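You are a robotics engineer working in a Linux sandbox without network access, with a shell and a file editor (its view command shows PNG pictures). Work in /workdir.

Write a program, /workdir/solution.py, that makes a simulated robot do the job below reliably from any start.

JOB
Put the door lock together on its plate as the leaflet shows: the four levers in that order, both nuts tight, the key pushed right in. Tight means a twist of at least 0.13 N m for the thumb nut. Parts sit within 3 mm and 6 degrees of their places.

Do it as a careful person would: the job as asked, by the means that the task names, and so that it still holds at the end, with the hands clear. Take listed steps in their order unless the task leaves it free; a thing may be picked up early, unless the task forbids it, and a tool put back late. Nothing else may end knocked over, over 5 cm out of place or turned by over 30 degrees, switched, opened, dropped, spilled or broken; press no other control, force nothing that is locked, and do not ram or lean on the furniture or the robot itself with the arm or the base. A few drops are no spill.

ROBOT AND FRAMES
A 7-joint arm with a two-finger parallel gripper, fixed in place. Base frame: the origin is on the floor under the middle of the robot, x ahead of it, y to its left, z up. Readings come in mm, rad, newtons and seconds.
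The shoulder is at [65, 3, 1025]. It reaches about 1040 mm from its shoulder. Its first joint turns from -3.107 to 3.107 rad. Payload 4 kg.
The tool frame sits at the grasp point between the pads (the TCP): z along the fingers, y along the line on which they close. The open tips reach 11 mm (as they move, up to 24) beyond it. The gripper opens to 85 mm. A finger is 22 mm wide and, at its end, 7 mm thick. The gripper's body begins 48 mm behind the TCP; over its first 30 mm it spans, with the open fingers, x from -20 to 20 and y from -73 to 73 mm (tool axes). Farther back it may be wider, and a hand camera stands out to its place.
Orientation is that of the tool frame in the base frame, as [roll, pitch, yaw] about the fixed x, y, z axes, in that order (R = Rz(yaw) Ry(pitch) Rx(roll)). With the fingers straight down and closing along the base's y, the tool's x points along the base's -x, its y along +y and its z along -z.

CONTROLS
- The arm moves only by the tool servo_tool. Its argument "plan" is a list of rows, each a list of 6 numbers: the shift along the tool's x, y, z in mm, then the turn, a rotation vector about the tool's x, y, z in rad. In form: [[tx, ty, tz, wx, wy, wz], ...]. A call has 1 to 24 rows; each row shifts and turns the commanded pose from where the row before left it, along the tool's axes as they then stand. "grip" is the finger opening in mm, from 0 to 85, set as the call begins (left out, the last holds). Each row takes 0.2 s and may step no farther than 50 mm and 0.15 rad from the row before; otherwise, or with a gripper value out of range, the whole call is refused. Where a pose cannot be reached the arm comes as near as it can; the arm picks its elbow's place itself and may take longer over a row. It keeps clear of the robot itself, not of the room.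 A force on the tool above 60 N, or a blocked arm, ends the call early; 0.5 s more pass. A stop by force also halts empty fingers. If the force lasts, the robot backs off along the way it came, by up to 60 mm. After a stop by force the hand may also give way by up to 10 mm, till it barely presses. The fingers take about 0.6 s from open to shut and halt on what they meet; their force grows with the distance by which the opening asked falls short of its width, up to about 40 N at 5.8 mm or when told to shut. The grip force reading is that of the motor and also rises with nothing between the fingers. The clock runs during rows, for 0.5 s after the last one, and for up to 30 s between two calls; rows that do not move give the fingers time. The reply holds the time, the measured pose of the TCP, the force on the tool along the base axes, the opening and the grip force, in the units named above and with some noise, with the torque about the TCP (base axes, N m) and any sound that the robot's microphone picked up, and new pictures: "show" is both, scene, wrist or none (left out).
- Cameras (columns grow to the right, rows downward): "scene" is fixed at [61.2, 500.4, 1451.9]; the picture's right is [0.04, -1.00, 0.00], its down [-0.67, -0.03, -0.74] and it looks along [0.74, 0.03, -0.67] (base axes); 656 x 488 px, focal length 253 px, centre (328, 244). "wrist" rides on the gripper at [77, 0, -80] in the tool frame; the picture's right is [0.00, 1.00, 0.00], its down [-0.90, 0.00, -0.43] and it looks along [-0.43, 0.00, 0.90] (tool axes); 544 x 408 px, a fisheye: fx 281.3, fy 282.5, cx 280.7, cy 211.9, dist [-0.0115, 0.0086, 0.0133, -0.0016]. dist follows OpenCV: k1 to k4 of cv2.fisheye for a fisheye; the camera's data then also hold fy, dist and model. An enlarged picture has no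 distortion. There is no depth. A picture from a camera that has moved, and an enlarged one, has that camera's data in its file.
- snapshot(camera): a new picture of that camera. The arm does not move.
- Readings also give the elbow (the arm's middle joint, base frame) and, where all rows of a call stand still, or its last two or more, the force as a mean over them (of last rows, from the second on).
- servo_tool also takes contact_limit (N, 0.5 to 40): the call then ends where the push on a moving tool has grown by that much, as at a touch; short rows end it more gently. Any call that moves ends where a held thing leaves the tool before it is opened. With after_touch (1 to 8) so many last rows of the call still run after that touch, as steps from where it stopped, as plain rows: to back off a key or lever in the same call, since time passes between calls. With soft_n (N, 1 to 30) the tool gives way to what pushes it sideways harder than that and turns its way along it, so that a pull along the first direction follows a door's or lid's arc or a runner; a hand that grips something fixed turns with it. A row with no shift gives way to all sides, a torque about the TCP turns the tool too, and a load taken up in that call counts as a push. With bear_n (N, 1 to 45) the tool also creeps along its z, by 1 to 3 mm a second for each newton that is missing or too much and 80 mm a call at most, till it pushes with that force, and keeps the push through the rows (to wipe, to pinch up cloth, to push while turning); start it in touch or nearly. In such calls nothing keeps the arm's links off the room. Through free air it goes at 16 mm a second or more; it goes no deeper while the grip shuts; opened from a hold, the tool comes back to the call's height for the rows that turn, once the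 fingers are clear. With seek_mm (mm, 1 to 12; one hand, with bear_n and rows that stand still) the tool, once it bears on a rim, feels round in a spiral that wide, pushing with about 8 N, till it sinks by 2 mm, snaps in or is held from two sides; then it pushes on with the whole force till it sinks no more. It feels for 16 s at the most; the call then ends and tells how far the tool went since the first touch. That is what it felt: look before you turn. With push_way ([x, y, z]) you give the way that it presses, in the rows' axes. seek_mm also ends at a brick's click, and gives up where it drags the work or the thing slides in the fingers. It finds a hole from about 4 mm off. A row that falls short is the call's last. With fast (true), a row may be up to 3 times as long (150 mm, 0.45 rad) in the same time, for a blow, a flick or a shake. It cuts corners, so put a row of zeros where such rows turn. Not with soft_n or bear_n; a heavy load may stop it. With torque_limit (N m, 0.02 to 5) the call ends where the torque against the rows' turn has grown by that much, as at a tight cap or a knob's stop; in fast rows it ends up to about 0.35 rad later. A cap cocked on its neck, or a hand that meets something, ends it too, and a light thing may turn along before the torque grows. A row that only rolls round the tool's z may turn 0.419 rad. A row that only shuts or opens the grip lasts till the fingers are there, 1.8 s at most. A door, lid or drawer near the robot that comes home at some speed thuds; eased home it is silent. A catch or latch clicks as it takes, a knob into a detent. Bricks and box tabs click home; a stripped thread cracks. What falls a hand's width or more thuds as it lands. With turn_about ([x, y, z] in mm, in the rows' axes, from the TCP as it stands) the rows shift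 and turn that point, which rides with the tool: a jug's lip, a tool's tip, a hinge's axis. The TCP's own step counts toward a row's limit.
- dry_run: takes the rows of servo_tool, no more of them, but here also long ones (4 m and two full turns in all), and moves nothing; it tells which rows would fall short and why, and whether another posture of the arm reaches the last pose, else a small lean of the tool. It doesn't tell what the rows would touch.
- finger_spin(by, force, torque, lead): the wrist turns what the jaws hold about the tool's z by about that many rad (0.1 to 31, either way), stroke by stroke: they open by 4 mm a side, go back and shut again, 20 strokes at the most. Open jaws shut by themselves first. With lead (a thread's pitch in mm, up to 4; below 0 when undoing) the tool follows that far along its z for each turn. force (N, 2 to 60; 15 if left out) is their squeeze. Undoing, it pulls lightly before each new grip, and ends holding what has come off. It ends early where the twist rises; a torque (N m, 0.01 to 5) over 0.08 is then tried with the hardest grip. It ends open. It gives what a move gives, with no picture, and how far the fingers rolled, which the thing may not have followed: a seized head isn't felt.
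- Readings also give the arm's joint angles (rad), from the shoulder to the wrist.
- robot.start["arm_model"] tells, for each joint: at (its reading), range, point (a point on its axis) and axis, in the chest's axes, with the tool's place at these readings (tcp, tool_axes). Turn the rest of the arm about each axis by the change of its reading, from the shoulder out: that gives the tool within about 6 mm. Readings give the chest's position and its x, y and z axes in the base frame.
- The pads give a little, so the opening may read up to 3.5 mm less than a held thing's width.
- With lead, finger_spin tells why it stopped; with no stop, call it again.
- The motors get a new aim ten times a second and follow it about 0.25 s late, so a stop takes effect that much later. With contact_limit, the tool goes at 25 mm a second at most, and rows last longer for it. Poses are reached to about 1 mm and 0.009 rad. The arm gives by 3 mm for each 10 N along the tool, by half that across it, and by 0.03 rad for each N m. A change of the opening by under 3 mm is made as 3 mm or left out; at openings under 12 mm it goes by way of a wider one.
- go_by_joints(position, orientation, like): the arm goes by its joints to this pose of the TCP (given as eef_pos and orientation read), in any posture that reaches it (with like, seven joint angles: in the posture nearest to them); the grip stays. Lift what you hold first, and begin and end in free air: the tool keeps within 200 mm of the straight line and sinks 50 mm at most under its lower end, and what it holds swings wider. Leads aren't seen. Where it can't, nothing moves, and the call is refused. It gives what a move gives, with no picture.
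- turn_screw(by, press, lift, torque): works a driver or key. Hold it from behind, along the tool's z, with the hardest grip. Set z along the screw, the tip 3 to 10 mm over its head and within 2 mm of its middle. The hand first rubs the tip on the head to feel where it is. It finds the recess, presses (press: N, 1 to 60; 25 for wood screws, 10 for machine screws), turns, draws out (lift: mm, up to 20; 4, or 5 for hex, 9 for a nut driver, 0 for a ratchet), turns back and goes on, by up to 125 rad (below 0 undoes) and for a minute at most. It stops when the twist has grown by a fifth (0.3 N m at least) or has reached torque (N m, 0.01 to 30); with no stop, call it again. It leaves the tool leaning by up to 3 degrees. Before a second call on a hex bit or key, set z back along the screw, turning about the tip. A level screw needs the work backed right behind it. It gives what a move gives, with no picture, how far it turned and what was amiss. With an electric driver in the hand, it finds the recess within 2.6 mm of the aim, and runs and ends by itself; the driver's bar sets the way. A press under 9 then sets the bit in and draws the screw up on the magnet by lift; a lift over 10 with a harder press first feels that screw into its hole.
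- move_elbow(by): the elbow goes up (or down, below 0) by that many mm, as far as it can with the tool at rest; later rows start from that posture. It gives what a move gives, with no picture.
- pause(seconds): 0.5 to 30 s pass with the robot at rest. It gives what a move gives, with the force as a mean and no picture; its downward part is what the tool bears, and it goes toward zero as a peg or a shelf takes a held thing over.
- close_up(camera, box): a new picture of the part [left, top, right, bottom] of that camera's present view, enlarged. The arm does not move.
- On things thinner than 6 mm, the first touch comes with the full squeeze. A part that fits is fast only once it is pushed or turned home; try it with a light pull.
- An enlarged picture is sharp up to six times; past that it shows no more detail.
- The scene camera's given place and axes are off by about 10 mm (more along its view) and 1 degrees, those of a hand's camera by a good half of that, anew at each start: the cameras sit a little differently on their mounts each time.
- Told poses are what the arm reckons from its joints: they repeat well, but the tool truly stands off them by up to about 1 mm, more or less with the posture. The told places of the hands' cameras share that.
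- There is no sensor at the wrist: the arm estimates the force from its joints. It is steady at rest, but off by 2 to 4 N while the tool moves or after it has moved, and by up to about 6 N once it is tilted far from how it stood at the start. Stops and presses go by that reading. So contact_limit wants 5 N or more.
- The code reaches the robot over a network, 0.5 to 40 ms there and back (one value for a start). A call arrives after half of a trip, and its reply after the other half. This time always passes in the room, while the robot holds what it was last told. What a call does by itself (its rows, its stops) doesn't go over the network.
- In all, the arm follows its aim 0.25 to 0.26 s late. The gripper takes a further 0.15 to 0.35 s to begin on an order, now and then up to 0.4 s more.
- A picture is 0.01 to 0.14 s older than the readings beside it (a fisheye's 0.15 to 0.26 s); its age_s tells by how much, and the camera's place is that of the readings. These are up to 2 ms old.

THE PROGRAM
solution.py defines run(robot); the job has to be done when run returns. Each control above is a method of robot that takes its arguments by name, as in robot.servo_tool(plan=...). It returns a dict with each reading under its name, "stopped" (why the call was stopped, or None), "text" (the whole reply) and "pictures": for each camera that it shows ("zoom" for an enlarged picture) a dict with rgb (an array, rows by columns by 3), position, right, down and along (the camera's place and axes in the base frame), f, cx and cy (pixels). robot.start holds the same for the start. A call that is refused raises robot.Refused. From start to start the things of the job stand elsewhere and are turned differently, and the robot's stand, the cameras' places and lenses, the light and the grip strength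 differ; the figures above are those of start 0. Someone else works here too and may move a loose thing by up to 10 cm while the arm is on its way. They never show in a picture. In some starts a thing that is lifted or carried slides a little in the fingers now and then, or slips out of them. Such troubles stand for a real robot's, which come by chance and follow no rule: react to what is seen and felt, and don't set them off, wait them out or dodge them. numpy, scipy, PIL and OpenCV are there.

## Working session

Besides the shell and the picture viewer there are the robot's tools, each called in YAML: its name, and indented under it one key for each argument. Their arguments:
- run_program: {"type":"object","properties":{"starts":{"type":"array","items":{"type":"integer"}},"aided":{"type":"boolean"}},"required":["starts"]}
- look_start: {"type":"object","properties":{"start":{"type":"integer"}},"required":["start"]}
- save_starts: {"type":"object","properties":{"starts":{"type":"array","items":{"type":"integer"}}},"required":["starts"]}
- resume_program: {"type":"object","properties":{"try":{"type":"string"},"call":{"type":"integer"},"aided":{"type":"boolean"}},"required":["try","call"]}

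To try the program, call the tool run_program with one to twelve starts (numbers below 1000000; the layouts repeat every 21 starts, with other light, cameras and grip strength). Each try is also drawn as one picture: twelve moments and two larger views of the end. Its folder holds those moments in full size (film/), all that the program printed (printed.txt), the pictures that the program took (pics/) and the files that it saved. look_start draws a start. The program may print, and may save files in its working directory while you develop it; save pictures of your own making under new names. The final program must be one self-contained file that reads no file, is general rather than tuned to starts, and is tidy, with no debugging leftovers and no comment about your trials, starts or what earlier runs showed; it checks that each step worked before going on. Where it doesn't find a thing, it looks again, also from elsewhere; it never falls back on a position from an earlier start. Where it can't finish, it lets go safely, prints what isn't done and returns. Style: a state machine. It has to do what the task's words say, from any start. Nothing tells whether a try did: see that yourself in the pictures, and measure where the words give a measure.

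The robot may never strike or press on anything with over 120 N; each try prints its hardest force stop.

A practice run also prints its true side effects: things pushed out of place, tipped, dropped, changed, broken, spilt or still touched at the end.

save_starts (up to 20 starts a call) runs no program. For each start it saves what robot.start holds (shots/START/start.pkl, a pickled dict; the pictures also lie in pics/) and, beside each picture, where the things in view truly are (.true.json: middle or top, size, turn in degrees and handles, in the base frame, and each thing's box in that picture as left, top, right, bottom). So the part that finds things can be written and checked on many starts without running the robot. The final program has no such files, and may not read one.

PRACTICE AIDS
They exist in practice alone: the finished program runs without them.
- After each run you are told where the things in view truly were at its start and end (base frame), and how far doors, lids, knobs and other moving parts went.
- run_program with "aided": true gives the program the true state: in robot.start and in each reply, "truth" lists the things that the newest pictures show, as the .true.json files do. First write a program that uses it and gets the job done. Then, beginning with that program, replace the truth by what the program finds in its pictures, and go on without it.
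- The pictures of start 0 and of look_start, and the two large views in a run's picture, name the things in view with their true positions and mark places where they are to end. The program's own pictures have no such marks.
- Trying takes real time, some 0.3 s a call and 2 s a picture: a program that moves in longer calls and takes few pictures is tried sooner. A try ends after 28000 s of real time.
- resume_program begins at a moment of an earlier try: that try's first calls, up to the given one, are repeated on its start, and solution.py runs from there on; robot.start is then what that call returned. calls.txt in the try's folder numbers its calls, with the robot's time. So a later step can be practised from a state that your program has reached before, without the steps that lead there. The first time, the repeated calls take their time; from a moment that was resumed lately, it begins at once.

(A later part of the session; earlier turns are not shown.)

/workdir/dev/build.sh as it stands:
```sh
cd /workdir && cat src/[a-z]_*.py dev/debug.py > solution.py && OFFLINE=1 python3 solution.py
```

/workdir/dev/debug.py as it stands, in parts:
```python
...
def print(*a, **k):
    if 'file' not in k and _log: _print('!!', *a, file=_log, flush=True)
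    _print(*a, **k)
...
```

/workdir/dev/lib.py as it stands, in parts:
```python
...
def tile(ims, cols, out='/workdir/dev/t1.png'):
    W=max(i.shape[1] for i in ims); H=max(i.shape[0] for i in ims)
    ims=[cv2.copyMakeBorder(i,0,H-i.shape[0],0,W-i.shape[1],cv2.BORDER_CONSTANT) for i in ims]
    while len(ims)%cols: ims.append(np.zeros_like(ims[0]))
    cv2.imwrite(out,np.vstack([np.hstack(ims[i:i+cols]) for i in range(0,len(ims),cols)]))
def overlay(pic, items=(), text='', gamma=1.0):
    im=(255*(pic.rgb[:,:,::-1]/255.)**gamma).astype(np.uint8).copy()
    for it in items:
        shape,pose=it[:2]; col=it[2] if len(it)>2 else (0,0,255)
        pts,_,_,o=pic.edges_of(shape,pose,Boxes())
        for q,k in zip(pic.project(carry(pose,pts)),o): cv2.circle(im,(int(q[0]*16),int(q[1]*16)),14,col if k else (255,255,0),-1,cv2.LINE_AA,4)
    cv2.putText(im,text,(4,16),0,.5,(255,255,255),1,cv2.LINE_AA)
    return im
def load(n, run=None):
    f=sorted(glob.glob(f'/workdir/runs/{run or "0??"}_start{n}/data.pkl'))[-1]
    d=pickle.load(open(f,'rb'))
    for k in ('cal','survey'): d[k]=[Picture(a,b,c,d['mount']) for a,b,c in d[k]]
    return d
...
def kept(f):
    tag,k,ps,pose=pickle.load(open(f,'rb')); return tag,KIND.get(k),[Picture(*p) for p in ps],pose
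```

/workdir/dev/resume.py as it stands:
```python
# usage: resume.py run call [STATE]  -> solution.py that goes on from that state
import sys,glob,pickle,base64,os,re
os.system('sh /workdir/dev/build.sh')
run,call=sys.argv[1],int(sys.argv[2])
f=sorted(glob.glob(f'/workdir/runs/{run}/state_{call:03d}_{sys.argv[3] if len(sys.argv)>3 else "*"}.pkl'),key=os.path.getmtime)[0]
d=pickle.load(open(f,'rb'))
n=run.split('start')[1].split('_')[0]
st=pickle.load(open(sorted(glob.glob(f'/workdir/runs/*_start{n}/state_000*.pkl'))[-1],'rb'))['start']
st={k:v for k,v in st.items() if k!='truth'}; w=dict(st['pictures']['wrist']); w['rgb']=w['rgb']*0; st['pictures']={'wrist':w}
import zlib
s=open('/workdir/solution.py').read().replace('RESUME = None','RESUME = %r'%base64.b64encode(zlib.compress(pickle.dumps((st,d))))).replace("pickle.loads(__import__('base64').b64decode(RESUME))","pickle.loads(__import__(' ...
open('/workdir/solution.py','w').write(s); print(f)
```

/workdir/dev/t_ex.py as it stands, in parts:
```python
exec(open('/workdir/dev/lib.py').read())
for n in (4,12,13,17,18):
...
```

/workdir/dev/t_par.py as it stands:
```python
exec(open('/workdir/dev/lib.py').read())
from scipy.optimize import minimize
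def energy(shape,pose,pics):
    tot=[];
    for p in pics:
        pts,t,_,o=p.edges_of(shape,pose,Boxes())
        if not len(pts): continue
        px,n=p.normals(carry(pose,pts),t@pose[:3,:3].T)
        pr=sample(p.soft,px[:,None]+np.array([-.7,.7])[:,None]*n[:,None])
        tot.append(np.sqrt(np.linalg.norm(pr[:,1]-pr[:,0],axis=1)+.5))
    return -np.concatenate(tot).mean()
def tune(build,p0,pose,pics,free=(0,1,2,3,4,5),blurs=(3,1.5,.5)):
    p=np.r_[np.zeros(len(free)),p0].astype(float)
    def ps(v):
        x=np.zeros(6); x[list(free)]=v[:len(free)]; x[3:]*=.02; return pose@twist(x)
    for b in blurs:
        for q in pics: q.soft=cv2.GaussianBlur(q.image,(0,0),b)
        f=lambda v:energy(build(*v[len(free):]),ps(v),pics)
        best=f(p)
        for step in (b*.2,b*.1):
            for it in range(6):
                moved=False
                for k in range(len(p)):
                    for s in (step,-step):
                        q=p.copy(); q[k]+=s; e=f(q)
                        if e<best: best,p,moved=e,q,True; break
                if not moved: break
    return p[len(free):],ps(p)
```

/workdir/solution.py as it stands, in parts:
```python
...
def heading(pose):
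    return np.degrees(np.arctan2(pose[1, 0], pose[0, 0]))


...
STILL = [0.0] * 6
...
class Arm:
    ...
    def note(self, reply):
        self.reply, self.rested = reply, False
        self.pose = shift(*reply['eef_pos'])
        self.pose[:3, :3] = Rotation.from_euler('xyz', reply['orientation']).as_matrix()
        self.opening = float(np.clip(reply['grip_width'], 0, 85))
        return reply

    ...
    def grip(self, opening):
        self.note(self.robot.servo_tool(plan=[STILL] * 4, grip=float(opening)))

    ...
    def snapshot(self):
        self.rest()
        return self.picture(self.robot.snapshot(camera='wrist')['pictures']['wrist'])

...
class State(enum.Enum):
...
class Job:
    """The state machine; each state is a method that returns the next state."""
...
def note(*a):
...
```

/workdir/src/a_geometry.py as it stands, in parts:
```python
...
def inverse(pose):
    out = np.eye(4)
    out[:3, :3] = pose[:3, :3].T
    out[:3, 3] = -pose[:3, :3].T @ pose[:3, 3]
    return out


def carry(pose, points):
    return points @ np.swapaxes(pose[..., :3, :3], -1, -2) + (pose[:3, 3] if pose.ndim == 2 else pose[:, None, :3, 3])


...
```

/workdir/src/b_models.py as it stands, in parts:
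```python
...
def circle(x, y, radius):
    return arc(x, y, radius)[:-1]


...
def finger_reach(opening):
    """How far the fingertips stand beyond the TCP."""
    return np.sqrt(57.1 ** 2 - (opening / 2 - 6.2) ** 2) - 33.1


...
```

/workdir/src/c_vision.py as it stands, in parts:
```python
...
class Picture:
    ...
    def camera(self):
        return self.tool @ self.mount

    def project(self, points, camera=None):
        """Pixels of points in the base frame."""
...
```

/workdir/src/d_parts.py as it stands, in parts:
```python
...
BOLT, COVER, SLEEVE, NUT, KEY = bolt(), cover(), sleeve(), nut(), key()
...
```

View /workdir/dev/t1.png

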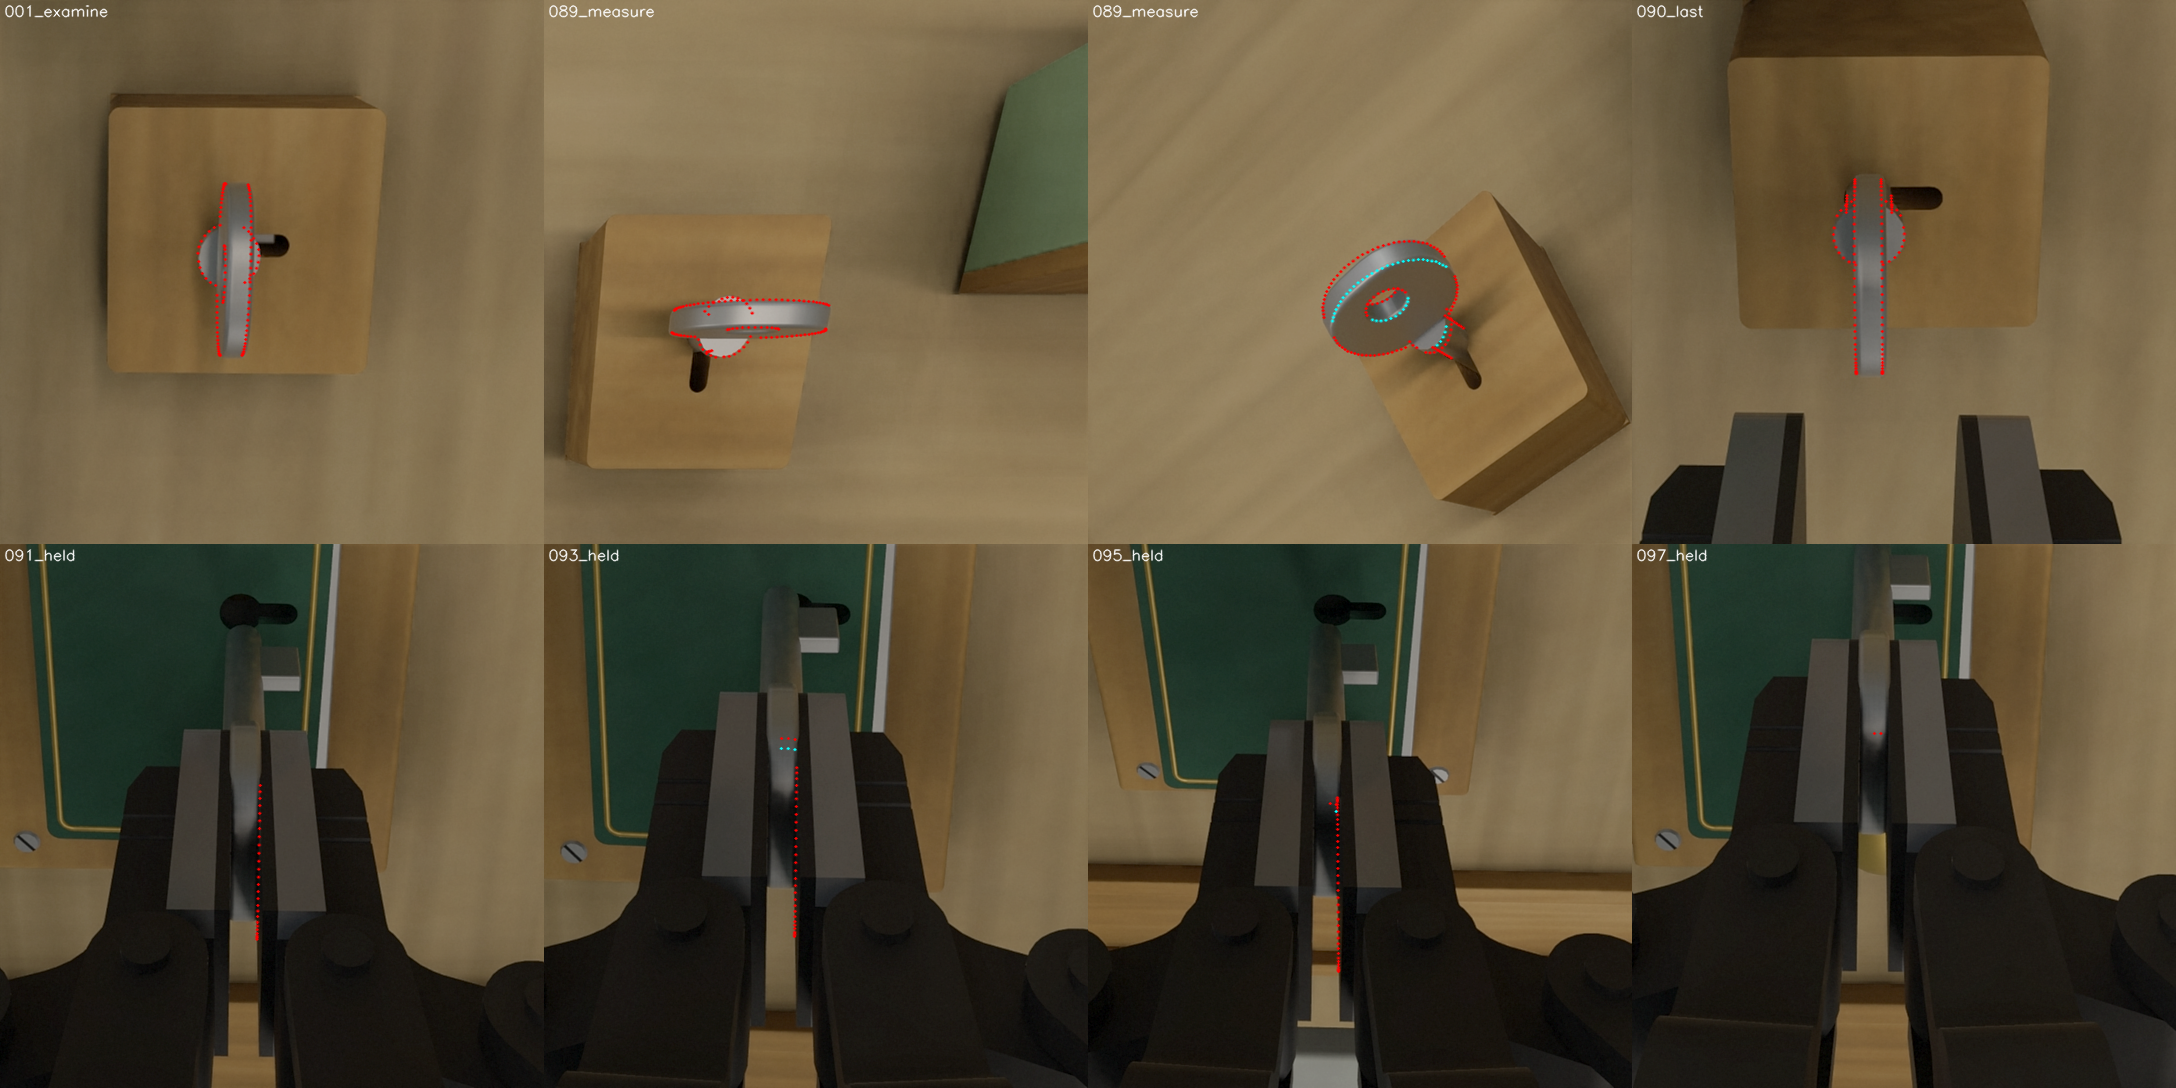

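```bash
cd /workdir && cat dev/t_tune.py | head -60; python3 - <<'E'
exec(open('/workdir/dev/lib.py').read())
d=pickle.load(open('/workdir/runs/017_start3/state_472_ALIGN.pkl','rb'))
held=d['carried'][1]; print(held)
tag,k,ps,pose=kept('/workdir/runs/017_start3/keep_091_held.pkl'); p=ps[0]
pose=p.tool@held
im=(255*(p.rgb[:,:,::-1]/255.)**.7).astype(np.uint8)
S=3; im=cv2.resize(im[20:300,160:400],None,fx=S,fy=S,interpolation=cv2.INTER_CUBIC)
def P(x): return ((p.project(carry(pose,np.array(x,float)))+.5-(160,20))*S).astype(int)
for z in range(0,44,4):
    for y in (-3.3,3.3): cv2.circle(im,tuple(P([0,y,z])),2,(0,0,255),-1)
    cv2.putText(im,str(z),tuple(P([0,6,z])),0,.4,(255,255,255),1)
cam=carry(inverse(pose),p.camera[:3,3]); print(cam)
for z in (4,8,12,16,20):
  for y in (-10,-12):
    cv2.circle(im,tuple(P([1.5*np.sign(cam[0]),y,z])),2,(0,255,255),-1)
cv2.imwrite('/workdir/dev/t1.png',im)
E
```

```text
exec(open('/workdir/dev/t_par.py').read())
def inst(name,tags=('measure',),runs='01[56]_*',least=.55,mx=6):
    out=[]
    for f in sorted(glob.glob(f'/workdir/runs/{runs}/keep_*.pkl')):
        if not any(t in f for t in tags): continue
        tag,k,ps,pose=kept(f)
        if k and k.name==name and pose[2,2]>.7 and len(out)<mx:
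            for q in ps: q.soft=cv2.GaussianBlur(q.image,(0,0),1)
            out.append([ps,pose])
    return out
def tune_all(build,p,I,rounds=2):
    p=np.array(p,float)
    for r in range(rounds):
        sh=build(*p); V=[]; S=[]
        for it in I:
            it[1],s=fit_pose(sh,it[0],it[1],(2,2,2,3,3,3),(1,.6,.5)); S.append(s)
            V+=[(q,fit_pose(sh,[q],it[1],(.5,.5,.05,.05,.05,.05),(.8,.5))[0]) for q in it[0]]
        print('  share',np.array(S))
        def f(p):
            sh=build(*p); return np.mean([energy(sh,pose,[q]) for q,pose in V])
        best=f(p)
        for step in (.3,.1):
            for k in range(len(p)):
                for s in (step,-step):
                    moved=False
                    while True:
                        q=p.copy(); q[k]+=s; e=f(q)
                        if e<best-1e-4: best,p,moved=e,q,True
                        else: break
                    if moved: break
        print(p,round(best,3))
    return p
def sleeve(R,r,h):
    return Shape(Boxes.post(0,0,R,0,h)).wall(circle(0,0,R),0,h,spacing=1).rod(0,0,R,0,h,1).wall(circle(0,0,r),0,h,hole=True,spacing=.7)
def bolt(l,r,w,t,hl,hr,hw,h,a1,b1,r1,a2,b2,r2):
    b=Boxes.of((l,72,-w,w,0,t),(72,r,-w,w,0,h)); s=Shape(b,b.part([1])); o=rounded(l,r,w,1.5)
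    s.rim(o,0,t).rim(o,t,0,keep=lambda x,y:x<71).rim(rounded(hl,hr,hw,1.5),h,t)
    return s.wall(slot(a1,b1,r1),0,t,hole=True,spacing=1).wall(slot(a2,b2,r2),0,t,hole=True,spacing=1)
def lever(l,lw,c,w,b0,b1,b2,b3,d,r,hr,ga,gb,gr,t):
    o=np.array([(l,lw),(l,-lw),(c,-w),(b0,-w),(b1,-w-d),(b2,-w-d),(b3,-w),(r,-w),(r,w),(c,w)])
    return Shape(Boxes.of((l,r,-w,w,0,3)),Boxes()).wall(o,0,t).wall(circle(0,0,hr),0,t,hole=True,spacing=1).wall(slot(ga,gb,gr),0,t,hole=True,spacing=1)
def key(R,r,ho,t,cr,cz,sr):
    bow=shift(z=54)@turn('x',90)
    s=Shape(KEY.shape.boxes,KEY.shape.solid)
    s.wall(circle(0,0,R),-t,t,pose=bow,spacing=1,keep=lambda x,y:y>-12).wall(circle(0,ho,r),-t,t,pose=bow,hole=True,spacing=1)
    return s.wall(circle(0,0,cr),cz-2,cz,spacing=1).rod(0,0,sr,28,38,1)
if __name__=='__main__':
  if sys.argv[1]=='a':
    print('sleeve'); tune_all(sleeve,(7,3.6,22),inst('sleeve'))
    print('bolt'); tune_all(bolt,(-12.8,108.2,10.4,4,72.2,108,10.2,12.8,-3.05,3.05,3.8,45.2,51.4,3.3),inst('bolt',('measure','held'),mx=9))
    print('key'); tune_all(key,(13,3.7,2.5,1.7,5.15,41.4,3.3),inst('key'))
  else:
    for k,d,g in zip(LEVERS,(2,5,4,3),(41.8,42.3,42.9,43.5)):
        print(k.name); tune_all(lever,(-10,4,-5,10.5,20,28,40,48,d,65,3.7,g+3.5,g+13.5,3.5,3),inst(k.name,('measure','held')))
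[[ 1.    0.    0.   -0.2 ]
 [ 0.   -1.    0.    0.07]
 [ 0.   -0.   -1.   69.76]
 [ 0.    0.    0.    1.  ]]
[ 83.19   2.45 159.8 ]
```

View /workdir/dev/t1.png

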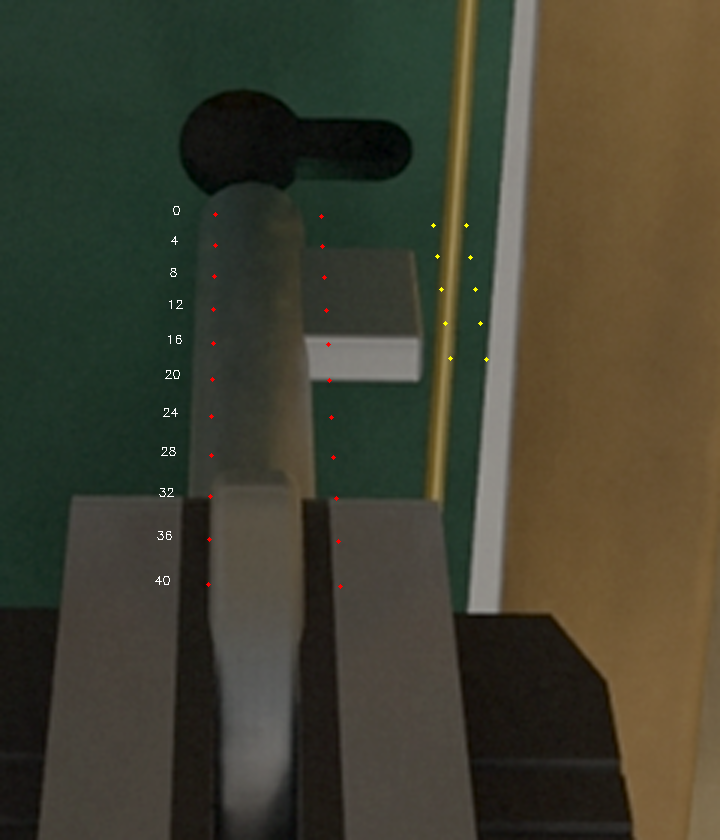

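```bash
cd /workdir && grep -n -A14 "== LOCATE left nut" runs/017_start3/log.txt | cut -c1-200 | head -24; sed -n '/== LOCATE right nut/,/== TIGHTEN right nut/p' runs/017_start3/log.txt | cut -c1-160 | head -60; python3 - <<'E'
exec(open('/workdir/dev/lib.py').read())
fs=sorted(glob.glob('/workdir/runs/017_start3/keep_*held.pkl'))
sel=[f for f in fs if kept(f)[1] is NUT]
ims=[]
for f in sel[:8]:
    tag,k,ps,pose=kept(f)
    for p in ps: ims.append(overlay(p,[(k.shape,pose)],f.split('keep_')[1][:-4],.7))
tile(ims[:8],4)
E
```

```text
158:== LOCATE left nut t=463 call 336 cpu 16
159-measure nut 0.98 [  95.9 -135.6  -23.     0.1   -0.1    0.1] [(0.3, 0.05), (-0.3, 0.5)]
160-== PICK left nut t=478 call 343 cpu 16
161-grasp 0.6 [  0.    0.   26.4 180.    0.    0. ] 19 31
162-last look 0.99 [-0.35 -0.17  0.    0.    0.   -0.  ]
163-at grasp [-0.07 -0.39 -0.32 -0.    0.   -0.  ] [-1.1, 2.0, 0.4]
164-gripped 18.4 26.5 [-1.1, 2.0, 0.5]
165-== ALIGN left nut t=499 call 356 cpu 16
166-held 1.0 [-2.24 -0.61 -0.65  0.03  0.56 -0.01]
167-plate 0.92 [ 0.08 -0.61  0.01 -0.    0.    0.1 ]
168-== INSERT left nut t=504 call 360 cpu 16
169-  stopped: servo_tool stopped in row 7: the force on the tool changed by as much as was asked; the commanded pose now lies on the row's line, as far along as the tool got
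170-inserted True 3.0 [-0.01  0.25 -1.72 -0.   -0.01 -0.  ] [-0.1, 0.9, 0.9]
171-== TIGHTEN left nut t=510 call 365 cpu 16
172-spin time: 572.0
== LOCATE right nut t=780 call 373 cpu 16
measure nut 0.94 [132.2 -81.5 -23.1   0.3  -0.2  -0.3] [(0.3, 0.05), (-0.3, 0.5)]
== PICK right nut t=788 call 379 cpu 17
grasp 0.6 [  0.    0.   26.4 180.    0.    0. ] 19 31
last look 0.99 [-0.63  0.16 -0.01  0.    0.    0.  ]
at grasp [0.41 0.3  0.06 0.   0.   0.01] [-2.0, 1.2, -1.3]
gripped 18.9 26.8 [-1.7, 0.4, -0.2]
== ALIGN right nut t=805 call 392 cpu 17
held 0.97 [-2.95  0.21 -0.3  -0.23  8.95  0.03]
plate 0.62 [-0.21  0.18  0.02  0.    0.   -0.02]
== SET_DOWN right nut t=812 call 397 cpu 17
held 1.0 [ 0.07 -0.05 -0.68 -0.29 -4.11 -0.05]
spot [ 60. -90. -23.   0.   0.   0.] [ 60.  -90.  -22.5   0.    0.    0. ]
== LOCATE right nut t=822 call 402 cpu 17
measure nut 0.98 [ 63.1 -90.1 -23.2   0.    0.1   0. ] [(0.3, 0.05), (-0.3, 0.5)]
== PICK right nut t=832 call 409 cpu 17
grasp 0.6 [  0.    0.   26.4 180.    0.    0. ] 19 31
last look 0.95 [-0.43 -0.08 -0.01  0.    0.    0.  ]
at grasp [ 0.7  -0.08 -0.24 -0.01  0.01 -0.  ] [-3.1, 1.5, 1.3]
gripped 18.9 26.7 [-3.2, 1.3, 1.5]
== ALIGN right nut t=850 call 422 cpu 18
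held 1.0 [-3.08 -1.06 -0.57 -0.27  3.44 -0.02]
plate 0.63 [ 0.06 -0.04  0.03  0.    0.   -0.03]
held 1.0 [ 0.43  0.13 -0.64 -0.16 -3.59 -0.01]
plate 0.65 [-0.03 -0.05  0.    0.   -0.   -0.04]
held 1.0 [-0.18  0.39 -0.15 -0.19 -4.02 -0.02]
plate 0.58 [-0.29 -0.29  0.04  0.    0.    0.04]
held 1.0 [-0.36 -0.16  0.73 -0.16  8.6   0.04]
plate 0.79 [-0.27 -0.33  0.04  0.    0.   -0.02]
!! align: the right nut does not come to rest in the fingers
== RECOVER right nut t=864 call 439 cpu 18
== ALIGN right nut t=864 call 439 cpu 18
held 0.98 [-0.2  -0.17 -0.07 -0.12 -0.19 -0.  ]
plate 0.62 [-0.05 -0.32  0.02  0.   -0.   -0.03]
== INSERT right nut t=867 call 443 cpu 18
inserted False 3.0 [-0.86  0.42 -1.17 -0.   -0.   -0.  ] [-1.4, -0.5, 3.6]
== TIGHTEN right nut t=873 call 448 cpu 18
```

View /workdir/dev/t1.png

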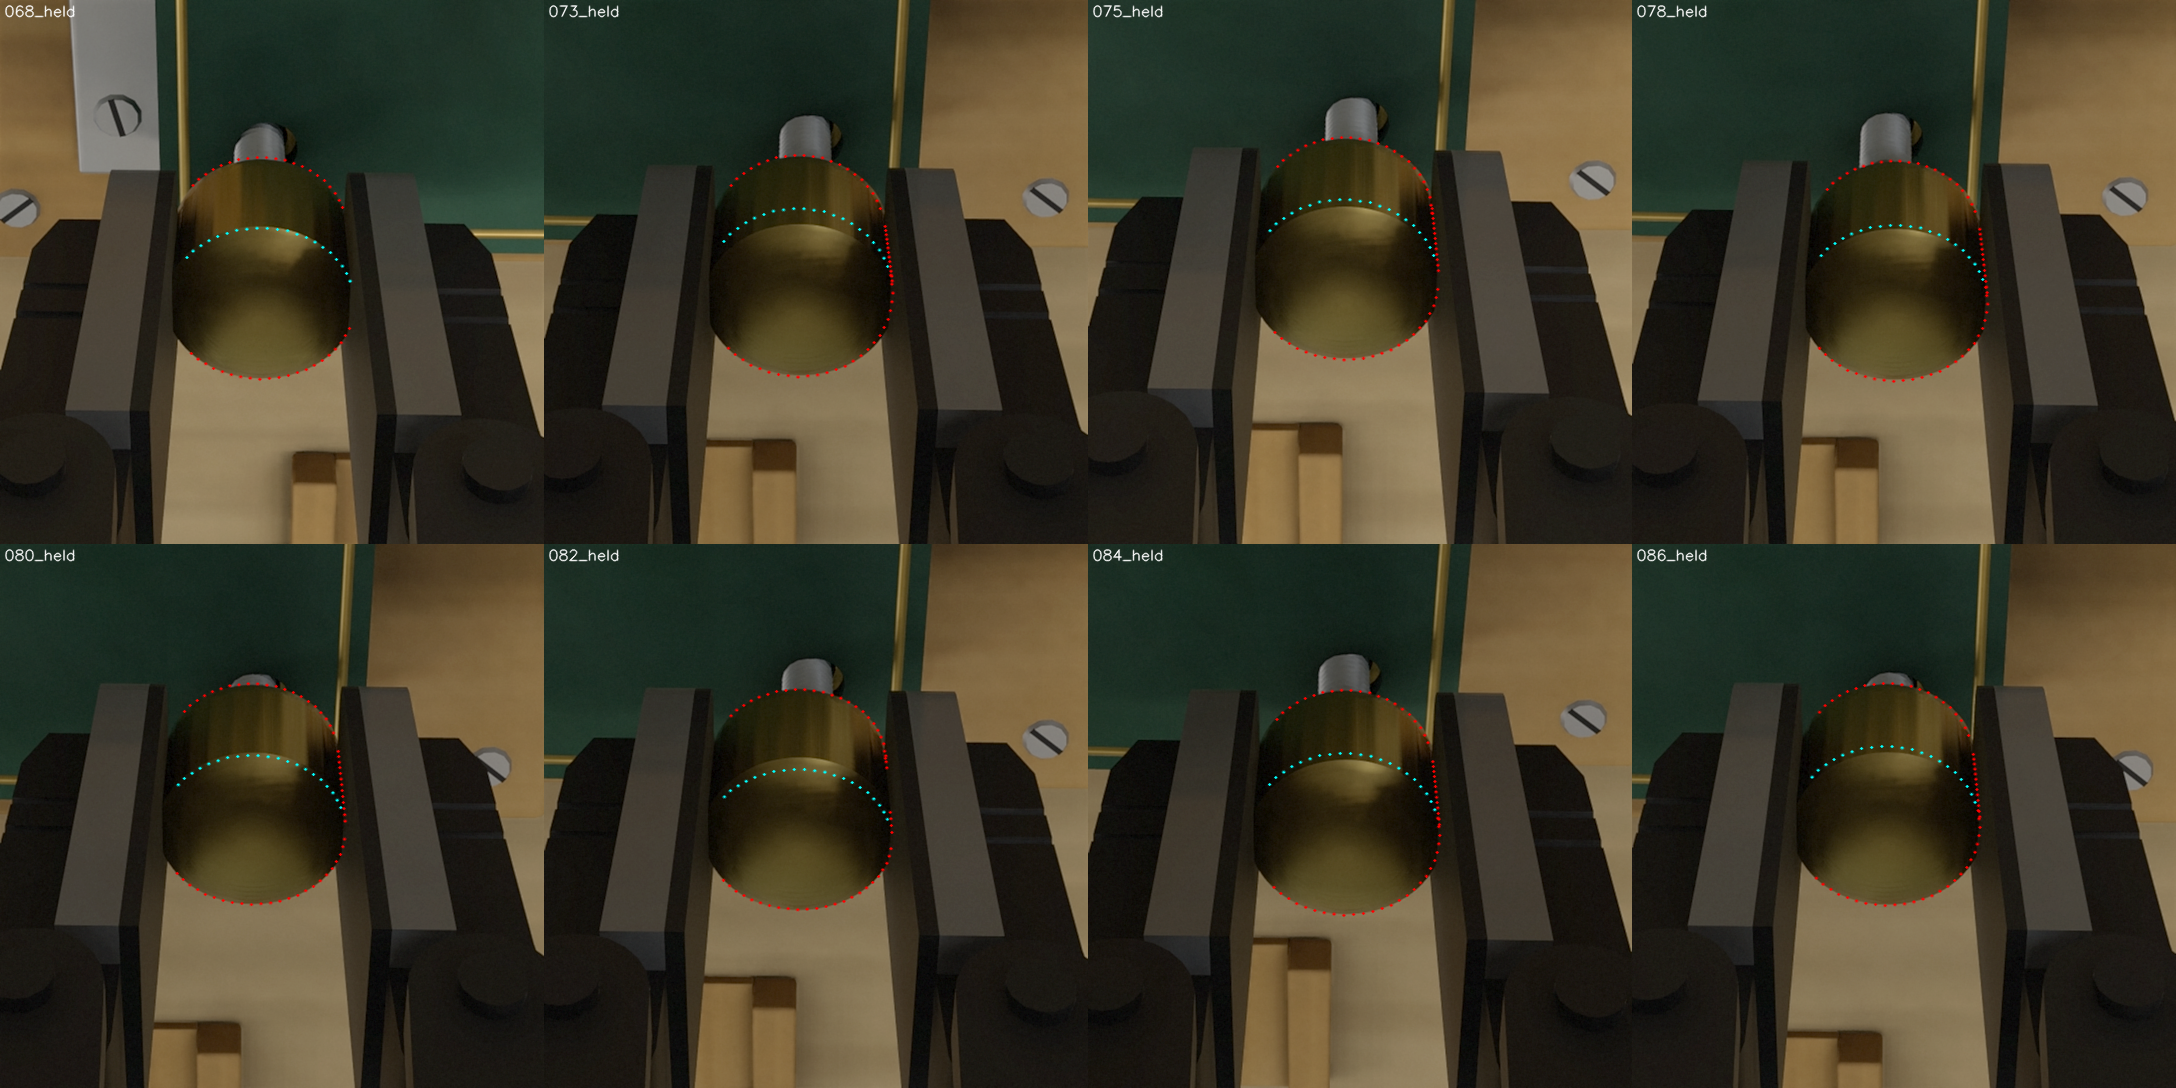

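```bash
cd /workdir && grep -h "calibrated" runs/01[4-7]*/log.txt; grep -E "^held|^== ALIGN" runs/017_start3/log.txt | cut -c1-80 | head -30; python3 - <<'E'
exec(open('/workdir/dev/lib.py').read())
ims=[]
R='/workdir/runs/017_start3/'
for st,kp in (('356_ALIGN','068_held'),('392_ALIGN','073_held'),('472_ALIGN','091_held')):
    d=pickle.load(open(R+f'state_{st}.pkl','rb')); held=d['carried'][1]
    tag,k,ps,pose=kept(R+f'keep_{kp}.pkl'); p=ps[0]
    im=overlay(p,[(k.shape,p.tool@held)],kp,.6)
    o=p.opening/2; r=finger_reach(p.opening)
    for s in (1,-1):
        q=p.project(carry(p.tool,np.array([[11,s*o,r-38],[11,s*o,r],[11,s*(o+7),r],[11,s*(o+7),r-38]])))
        cv2.polylines(im,[(q*16).astype(np.int32)],True,(0,255,0),1,cv2.LINE_AA,4)
    ims.append(cv2.resize(im,None,fx=1.2,fy=1.2)); print(held[:3,3],p.opening, p.data['f'])
tile(ims,3)
E
```

```text
calibrated 5 0.96 [572.77 416.03 763.3 ] [ -1.37  -1.15 -11.58] [-0.01 -0.  ]
calibrated 5 0.91 [572.74 416.03 763.28] [ -0.61  -1.5  -11.58] [-0.03  0.  ]
calibrated 5 0.98 [501.66 418.01 763.48] [-3.24  0.7   3.33] [ 0.   -0.05]
calibrated 5 0.88 [467.97 382.9  763.17] [-3.35 -1.23 -3.13] [ 0.05 -0.12]
calibrated 5 0.94 [466.71 380.96 763.17] [ 2.22 -1.83  8.64] [ 0.04 -0.06]
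calibrated 5 0.84 [466.34 380.26 763.55] [ 0.07  0.6  10.81] [ 0.01 -0.06]
calibrated 5 0.92 [501.5  416.36 763.46] [-4.09  0.58  8.07] [0.02 0.08]
calibrated 5 0.87 [572.68 415.96 763.07] [ -0.76  -1.48 -11.45] [0.02 0.03]
== ALIGN bolt t=88 call 70 cpu 9
held 0.79 [-0.21 -1.79  0.34 -1.89  0.52 -0.3 ]
held 0.76 [-0.41  0.08 -0.44  0.42 -0.32  0.19]
held 0.65 [ 0.11  0.07 -0.42  2.36 -0.36  0.06]
== ALIGN brass lever t=138 call 107 cpu 10
held 0.98 [-0.14 -1.13  0.36  0.42 -0.37 -0.19]
held 0.93 [ 0.07  0.05  0.1   0.73 -0.02 -0.1 ]
== ALIGN blued lever t=188 call 141 cpu 11
held 0.94 [ 0.82 -1.   -0.52  0.16 -0.11 -0.41]
held 0.87 [-0.05  0.6   0.21  0.2  -0.2  -0.12]
== ALIGN copper lever t=236 call 176 cpu 12
held 0.95 [-0.8  -0.13  0.61  0.05  0.21 -1.01]
held 0.88 [ 0.03  0.15  0.13 -0.22 -0.15 -0.12]
== ALIGN black lever t=281 call 210 cpu 13
held 0.96 [-0.79 -0.44  0.4   0.73  0.32 -1.06]
held 0.91 [0.15 0.45 0.55 0.01 0.04 0.05]
== ALIGN left sleeve t=330 call 246 cpu 13
held 1.0 [ 0.88  0.16  0.64 -0.33  0.34 -0.  ]
held 0.98 [ 0.02 -0.03  0.1  -0.07 -0.04 -0.  ]
== ALIGN right sleeve t=385 call 281 cpu 14
held 0.76 [ 1.32  1.37  0.14  3.33 -0.79 -0.01]
held 0.78 [-0.28 -0.39  0.45 -0.81  0.25  0.  ]
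held 0.69 [-0.93 -3.27  1.14 -8.46  2.09  0.02]
== ALIGN cover t=441 call 320 cpu 15
held 0.91 [ 1.43 -0.8   0.18  0.08 -0.09 -0.04]
held 0.88 [ 0.03 -0.05 -0.32  0.04  0.12 -0.06]
== ALIGN left nut t=499 call 356 cpu 16
held 1.0 [-2.24 -0.61 -0.65  0.03  0.56 -0.01]
== ALIGN right nut t=805 call 392 cpu 17
held 0.97 [-2.95  0.21 -0.3  -0.23  8.95  0.03]
[-0.01  0.3  26.73] 18.4 1286.2
[ 0.15  0.72 26.34] 18.9 1283.5
[-0.2   0.07 69.76] 3.9 960.5
```

View /workdir/dev/t1.png

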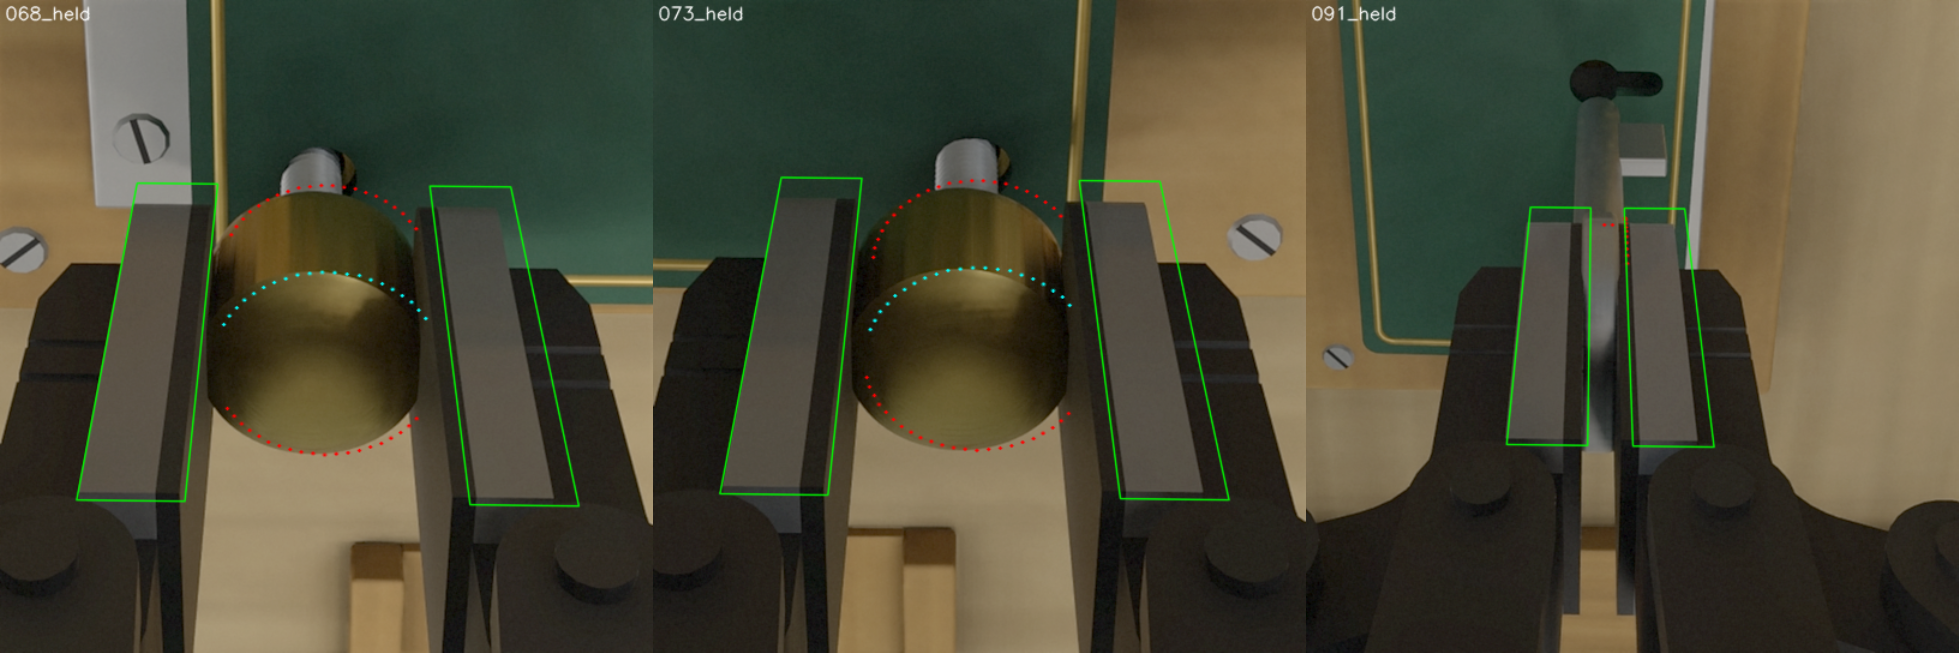

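```bash
cd /workdir && python3 - <<'E'
exec(open('/workdir/dev/lib.py').read())
R='/workdir/runs/017_start3/'
E
sed -n '/== TIGHTEN left nut/,/== RELEASE left nut/p;/== TIGHTEN right nut/,/== RELEASE right nut/p' runs/017_start3/log.txt | grep -vE "^(elbow|chest|orientation)" | cut -c1-170; sed -n 356,372p runs/017_start3/calls.txt | cut -c1-200
```

```text
== TIGHTEN left nut t=510 call 365 cpu 16
spin time: 572.0
eef_pos: [531.5, 438.2, 818.4]
contact_force: [-0.7, 1.8, 0.0]
mean force: [-0.77, 1.72, 0.0]
torque: [-0.14, -0.13, 0.1]
grip_width: 28.3
grip_force: 0.0
joint angles: [0.939, 1.016, 0.459, 1.005, -0.407, 1.187, -2.712]
fingers rolled: 15.533
strokes: 6
spin time: 642.3
eef_pos: [531.6, 438.2, 815.1]
contact_force: [-0.9, 1.8, 1.6]
mean force: [-0.82, 1.78, 1.57]
torque: [-0.16, -0.07, 0.05]
grip_width: 28.3
grip_force: 0.0
joint angles: [0.97, 1.033, 0.538, 1.007, -0.475, 1.199, -2.864]
fingers rolled: 15.882
strokes: 6
  stopped: finger_spin it turns too hard, or the strokes slip, at about 0.20 N m
spin time: 697.3
eef_pos: [531.8, 437.7, 815.1]
contact_force: [0.0, 1.8, 0.3]
mean force: [-0.09, 1.79, 0.25]
torque: [-0.19, 0.1, 0.01]
grip_width: 28.1
grip_force: 0.1
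joint angles: [0.897, 1.018, 0.365, 0.986, -0.325, 1.187, -2.128]
fingers rolled: 8.046
strokes: 5
stopped: it turns too hard, or the strokes slip, at about 0.20 N m
spin time: 774.6
eef_pos: [532.3, 438.2, 813.9]
contact_force: [-1.4, 1.5, -0.2]
mean force: [-1.38, 1.44, -0.18]
torque: [-0.17, -0.19, 0.03]
grip_width: 28.8
grip_force: 0.1
joint angles: [0.813, 1.005, 0.143, 0.981, -0.112, 1.159, -1.171]
fingers rolled: 11.519
strokes: 6
== RELEASE left nut t=775 call 369 cpu 16
== TIGHTEN right nut t=873 call 448 cpu 18
spin time: 935.2
eef_pos: [592.7, 374.8, 819.5]
contact_force: [-3.4, 0.8, -0.9]
mean force: [-3.49, 0.83, -1.01]
torque: [-0.09, -0.43, -0.15]
grip_width: 29.7
grip_force: 0.0
joint angles: [0.859, 1.012, 0.606, 1.075, -0.588, 1.136, -2.81]
fingers rolled: 15.882
strokes: 6
spin time: 1006.8
eef_pos: [593.6, 375.0, 817.9]
contact_force: [-0.2, 0.5, -0.1]
mean force: [-0.31, 0.41, -0.02]
torque: [0.04, -0.07, 0.04]
grip_width: 28.3
grip_force: 0.2
joint angles: [0.841, 1.009, 0.571, 1.077, -0.571, 1.124, -2.815]
fingers rolled: 15.708
strokes: 6
spin time: 1069.1
eef_pos: [593.4, 374.6, 818.5]
contact_force: [-2.2, 1.9, -0.6]
mean force: [-2.3, 2.04, -0.66]
torque: [-0.28, -0.21, 0.0]
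grip_width: 28.3
grip_force: 0.0
joint angles: [0.644, 0.962, 0.112, 1.068, -0.145, 1.042, -1.004]
fingers rolled: 7.383
strokes: 6
  stopped: finger_spin the twist at the wrist rose to the torque asked for
spin time: 1133.2
eef_pos: [591.9, 374.7, 819.7]
contact_force: [1.1, 0.8, -1.3]
mean force: [1.11, 0.85, -1.35]
torque: [-0.04, 0.12, 0.01]
grip_width: 28.8
grip_force: 0.1
joint angles: [0.634, 0.948, 0.08, 1.093, -0.113, 1.014, -0.885]
fingers rolled: 8.622
strokes: 6
stopped: the twist at the wrist rose to the torque asked for
== RELEASE right nut t=1133 call 452 cpu 18
356 498.9 s servo_tool
357 502.6 s servo_tool
358 504.1 s pause
359 504.1 s close_up
360 504.2 s close_up
361 505.1 s servo_tool
362 506.0 s servo_tool
363 507.0 s servo_tool
364 507.9 s servo_tool
365 510.1 s servo_tool
366 572.0 s finger_spin
367 642.3 s finger_spin
368 697.3 s finger_spin
369 774.6 s finger_spin
370 776.0 s servo_tool
371 778.3 s servo_tool
372 779.8 s pause
```

```bash
cd /workdir && cat > dev/x_nut.py <<'E'

def _tr(job, name='nut'):
    r = job.robot.snapshot(camera='wrist')
    t = r.get('truth')
    if isinstance(t, dict): t = t.get('wrist', t)
    return [x for x in t if name in str(x)[:60]]
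def tighten(self):
    arm = self.arm
    def brief():
        t = _tr(self)
        best = min(t, key=lambda x: np.linalg.norm(np.array(x.get('middle', x.get('top')))[:2] - arm.pose[:2, 3]))
        return {k: v for k, v in best.items() if k not in ('box', 'size')}
    note(str(_tr(self))[:900])
    for i in range(5):
        r = arm.note(self.robot.finger_spin(by=12, force=15, torque=0.2, lead=1.0))
        note('spin', r['time'], r['eef_pos'], r['torque'], r['joint angles'][6], r['fingers rolled'], r['strokes'], r['stopped'], brief())
        if r['stopped']: break
    j7 = arm.reply['joint angles'][6]
    for rep in range(2):
        arm.grip(0); note('shut', arm.reply['torque'], arm.reply['grip_force'], arm.opening, brief())
        for k in range(10):
            r = arm.note(self.robot.servo_tool(plan=[[0, 0, 0, 0, 0, 0.08 * (1 - 2 * rep)], STILL, STILL, STILL]))
            note('turn', round(heading(arm.pose), 1), r['torque'], r['contact_force'], r['joint angles'][6], arm.opening, brief())
        arm.grip(28); note('open', arm.reply['torque'], brief())
    return State.DONE
Job.tighten = tighten
E
python3 dev/resume.py 017_start3 365 TIGHTEN && cat dev/x_nut.py >> solution.py; cat shots/3/pics/*wrist.true.json | head -30
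```

```text
/workdir/runs/017_start3/state_365_TIGHTEN.pkl
{"time_s": 0.0, "things": [{"name": "lock bolt", "centre": [501.0, 491.0, 746.0], "size": [121.0, 21.0, 13.0], "yaw": -137.0, "tilt": 0, "foot_top_z": [740.0, 753.0], "box": [388, 148, 435, 214]}, {"name": "brass lever", "centre": [441.0, 543.0, 749.0], "size": [75.0, 23.0, 3.0], "yaw": -48.0, "tilt": 0, "foot_top_z": [748.0, 751.0], "box": [427, 127, 472, 172]}, {"name": "blued lever", "centre": [384.0, 432.0, 748.0], "size": [75.0, 26.0, 3.0], "yaw": -42.0, "tilt": 10, "foot_top_z": [740.0, 756.0], "box": [360, 77, 416, 130]}, {"name": "copper lever", "centre": [478.0, 575.0, 749.0], "size": [75.0, 25.0, 3.0], "yaw": -45.0, "tilt": 0, "foot_top_z": [748.0, 751.0], "box": [441, 153, 482, 195]}, {"name": "black lever", "centre": [405.0, 505.0, 749.0], "size": [75.0, 24.0, 3.0], "yaw": -45.0, "tilt": 0, "foot_top_z": [748.0, 751.0], "box": [408, 99, 456, 148]}, {"name": "spacer sleeve", "centre": [583.0, 538.0, 751.0], "size": [14.0, 14.0, 22.0], "yaw": -170.0, "tilt": 0, "foot_top_z": [740.0, 762.0], "box": [423, 226, 437, 240]}, {"name": "lock cover", "centre": [732.0, 315.0, 752.0], "size": [114.0, 58.0, 25.0], "yaw": 14.0, "tilt": 0, "foot_top_z": [740.0, 765.0], "box": [271, 275, 317, 333]}, {"name": "door key", "centre": [698.0, 168.0, 775.0], "size": [26.0, 15.0, 67.0], "yaw": -45.0, "tilt": 0, "foot_top_z": [742.0, 809.0], "box": [199, 295, 213, 316]}, {"name": "thumb nut", "centre": [544.0, 253.0, 748.0], "size": [19.0, 19.0, 16.0], "yaw": 59.0, "tilt": 0, "foot_top_z": [740.0, 756.0], "box": [249, 200, 263, 216]}, {"name": "thumb nut", "centre": [608.0, 266.0, 748.0], "size": [19.0, 19.0, 16.0], "yaw": -93.0, "tilt": 0, "foot_top_z": [740.0, 756.0], "box": [259, 239, 272, 253]}, {"name": "leaflet", "centre":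 [708.0, 553.0, 995.0], "size": [420.0, 136.0, 290.0], "yaw": -45.0, "tilt": 0, "foot_top_z": [850.0, 1140.0], "box": [303, 220, 607, 539]}]}
```

resume_program:
  try: "017_start3"
  call: 365
  aided: true

```text
start 3: the program crashed; ended at 558 s after 3 calls; force stops 0; side effects: none; picture: runs/018_start3/film.png
truly, at the start (base frame, mm): lock bolt middle [501.0, 491.0, 746.0], turned -137.0 degrees; brass lever middle [441.0, 543.0, 749.0], turned -48.0 degrees; blued lever middle [384.0, 432.0, 748.0], turned -42.0 degrees; copper lever middle [478.0, 575.0, 749.0], turned -45.0 degrees; black lever middle [405.0, 505.0, 749.0], turned -45.0 degrees; spacer sleeve middle [583.0, 538.0, 751.0], turned -170.0 degrees; lock cover middle [732.0, 315.0, 752.0], turned 14.0 degrees; door key middle [698.0, 168.0, 775.0], turned -45.0 degrees; thumb nut middle [544.0, 253.0, 748.0], turned 59.0 degrees; thumb nut middle [608.0, 266.0, 748.0], turned -93.0 degrees; leaflet middle [708.0, 553.0, 995.0], turned -45.0 degrees
truly, at the end (base frame, mm): lock bolt middle [592.0, 416.0, 769.0], turned -45.0 degrees; blued lever middle [575.0, 430.0, 771.0], turned -45.0 degrees; lock cover middle [574.0, 417.0, 776.0], turned -45.0 degrees; door key middle [698.0, 168.0, 775.0], turned -45.0 degrees; thumb nut middle [532.0, 438.0, 800.0], turned -173.0 degrees; thumb nut middle [608.0, 266.0, 748.0], turned -93.0 degrees; leaflet middle [708.0, 553.0, 995.0], turned -45.0 degrees; name plate middle [281.0, 695.0, 750.0], turned -45.0 degrees; brass cap middle [230.0, 633.0, 746.0], turned 135.0 degrees; knurled nut middle [187.0, 590.0, 749.0], turned 135.0 degrees; knurled nut middle [148.0, 552.0, 749.0], turned 135.0 degrees;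 brass cap middle [187.0, 675.0, 746.0], turned 135.0 degrees; green drawer middle [804.0, 108.0, 784.0], turned -45.0 degrees; teal drawer middle [882.0, 186.0, 784.0], turned -45.0 degrees; keyhole plate middle [231.0, 745.0, 752.0], turned -45.0 degrees; knurled nut middle [145.0, 633.0, 749.0], turned 135.0 degrees
Traceback (most recent call last):
  File "solution.py", line 1424, in run
    job.run(State[d['state']])
    ~~~~~~~^^^^^^^^^^^^^^^^^^^
  File "solution.py", line 1072, in run
    state = getattr(self, state.name.lower())()
  File "solution.py", line 1442, in tighten
    note('spin', r['time'], r['eef_pos'], r['torque'], r['joint angles'][6], r['fingers rolled'], r['strokes'], r['stopped'], brief())
                                                                                                                              ~~~~~^^
  File "solution.py", line 1437, in brief
    best = min(t, key=lambda x: np.linalg.norm(np.array(x.get('middle', x.get('top')))[:2] - arm.pose[:2, 3]))
  File "solution.py", line 1437, in <lambda>
    best = min(t, key=lambda x: np.linalg.norm(np.array(x.get('middle', x.get('top')))[:2] - arm.pose[:2, 3]))
                                               ~~~~~~~~~~~~~~~~~~~~~~~~~~~~~~~~~~~~~~~^^^^
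IndexError: too many indices for array: array is 0-dimensional, but 1 were indexed
```

```bash
cd /workdir && sed -i "s/x.get('middle', x.get('top'))/x['centre']/; s/if k not in ('box', 'size')/if k not in ('box', 'size', 'name')/" dev/x_nut.py && python3 dev/resume.py 017_start3 365 TIGHTEN && cat dev/x_nut.py >> solution.py; cat runs/018_start3/log.txt | cut -c1-700
```

```text
/workdir/runs/017_start3/state_365_TIGHTEN.pkl
== TIGHTEN left nut t=510 call 365 cpu 1
[{'name': 'thumb nut', 'centre': [532.0, 438.0, 802.0], 'size': [19.0, 19.0, 16.0], 'yaw': 151.0, 'tilt': 0, 'foot_top_z': [794.0, 810.0]}, {'name': 'thumb nut', 'centre': [608.0, 266.0, 748.0], 'size': [19.0, 19.0, 16.0], 'yaw': -93.0, 'tilt': 0, 'foot_top_z': [740.0, 756.0]}, {'name': 'knurled nut', 'centre': [187.0, 590.0, 749.0], 'size': [16.0, 16.0, 19.0], 'yaw': 135.0, 'tilt': 0, 'foot_top_z': [740.0, 759.0]}, {'name': 'knurled nut', 'centre': [148.0, 552.0, 749.0], 'size': [16.0, 16.0, 19.0], 'yaw': 135.0, 'tilt': 0, 'foot_top_z': [740.0, 759.0]}]
```

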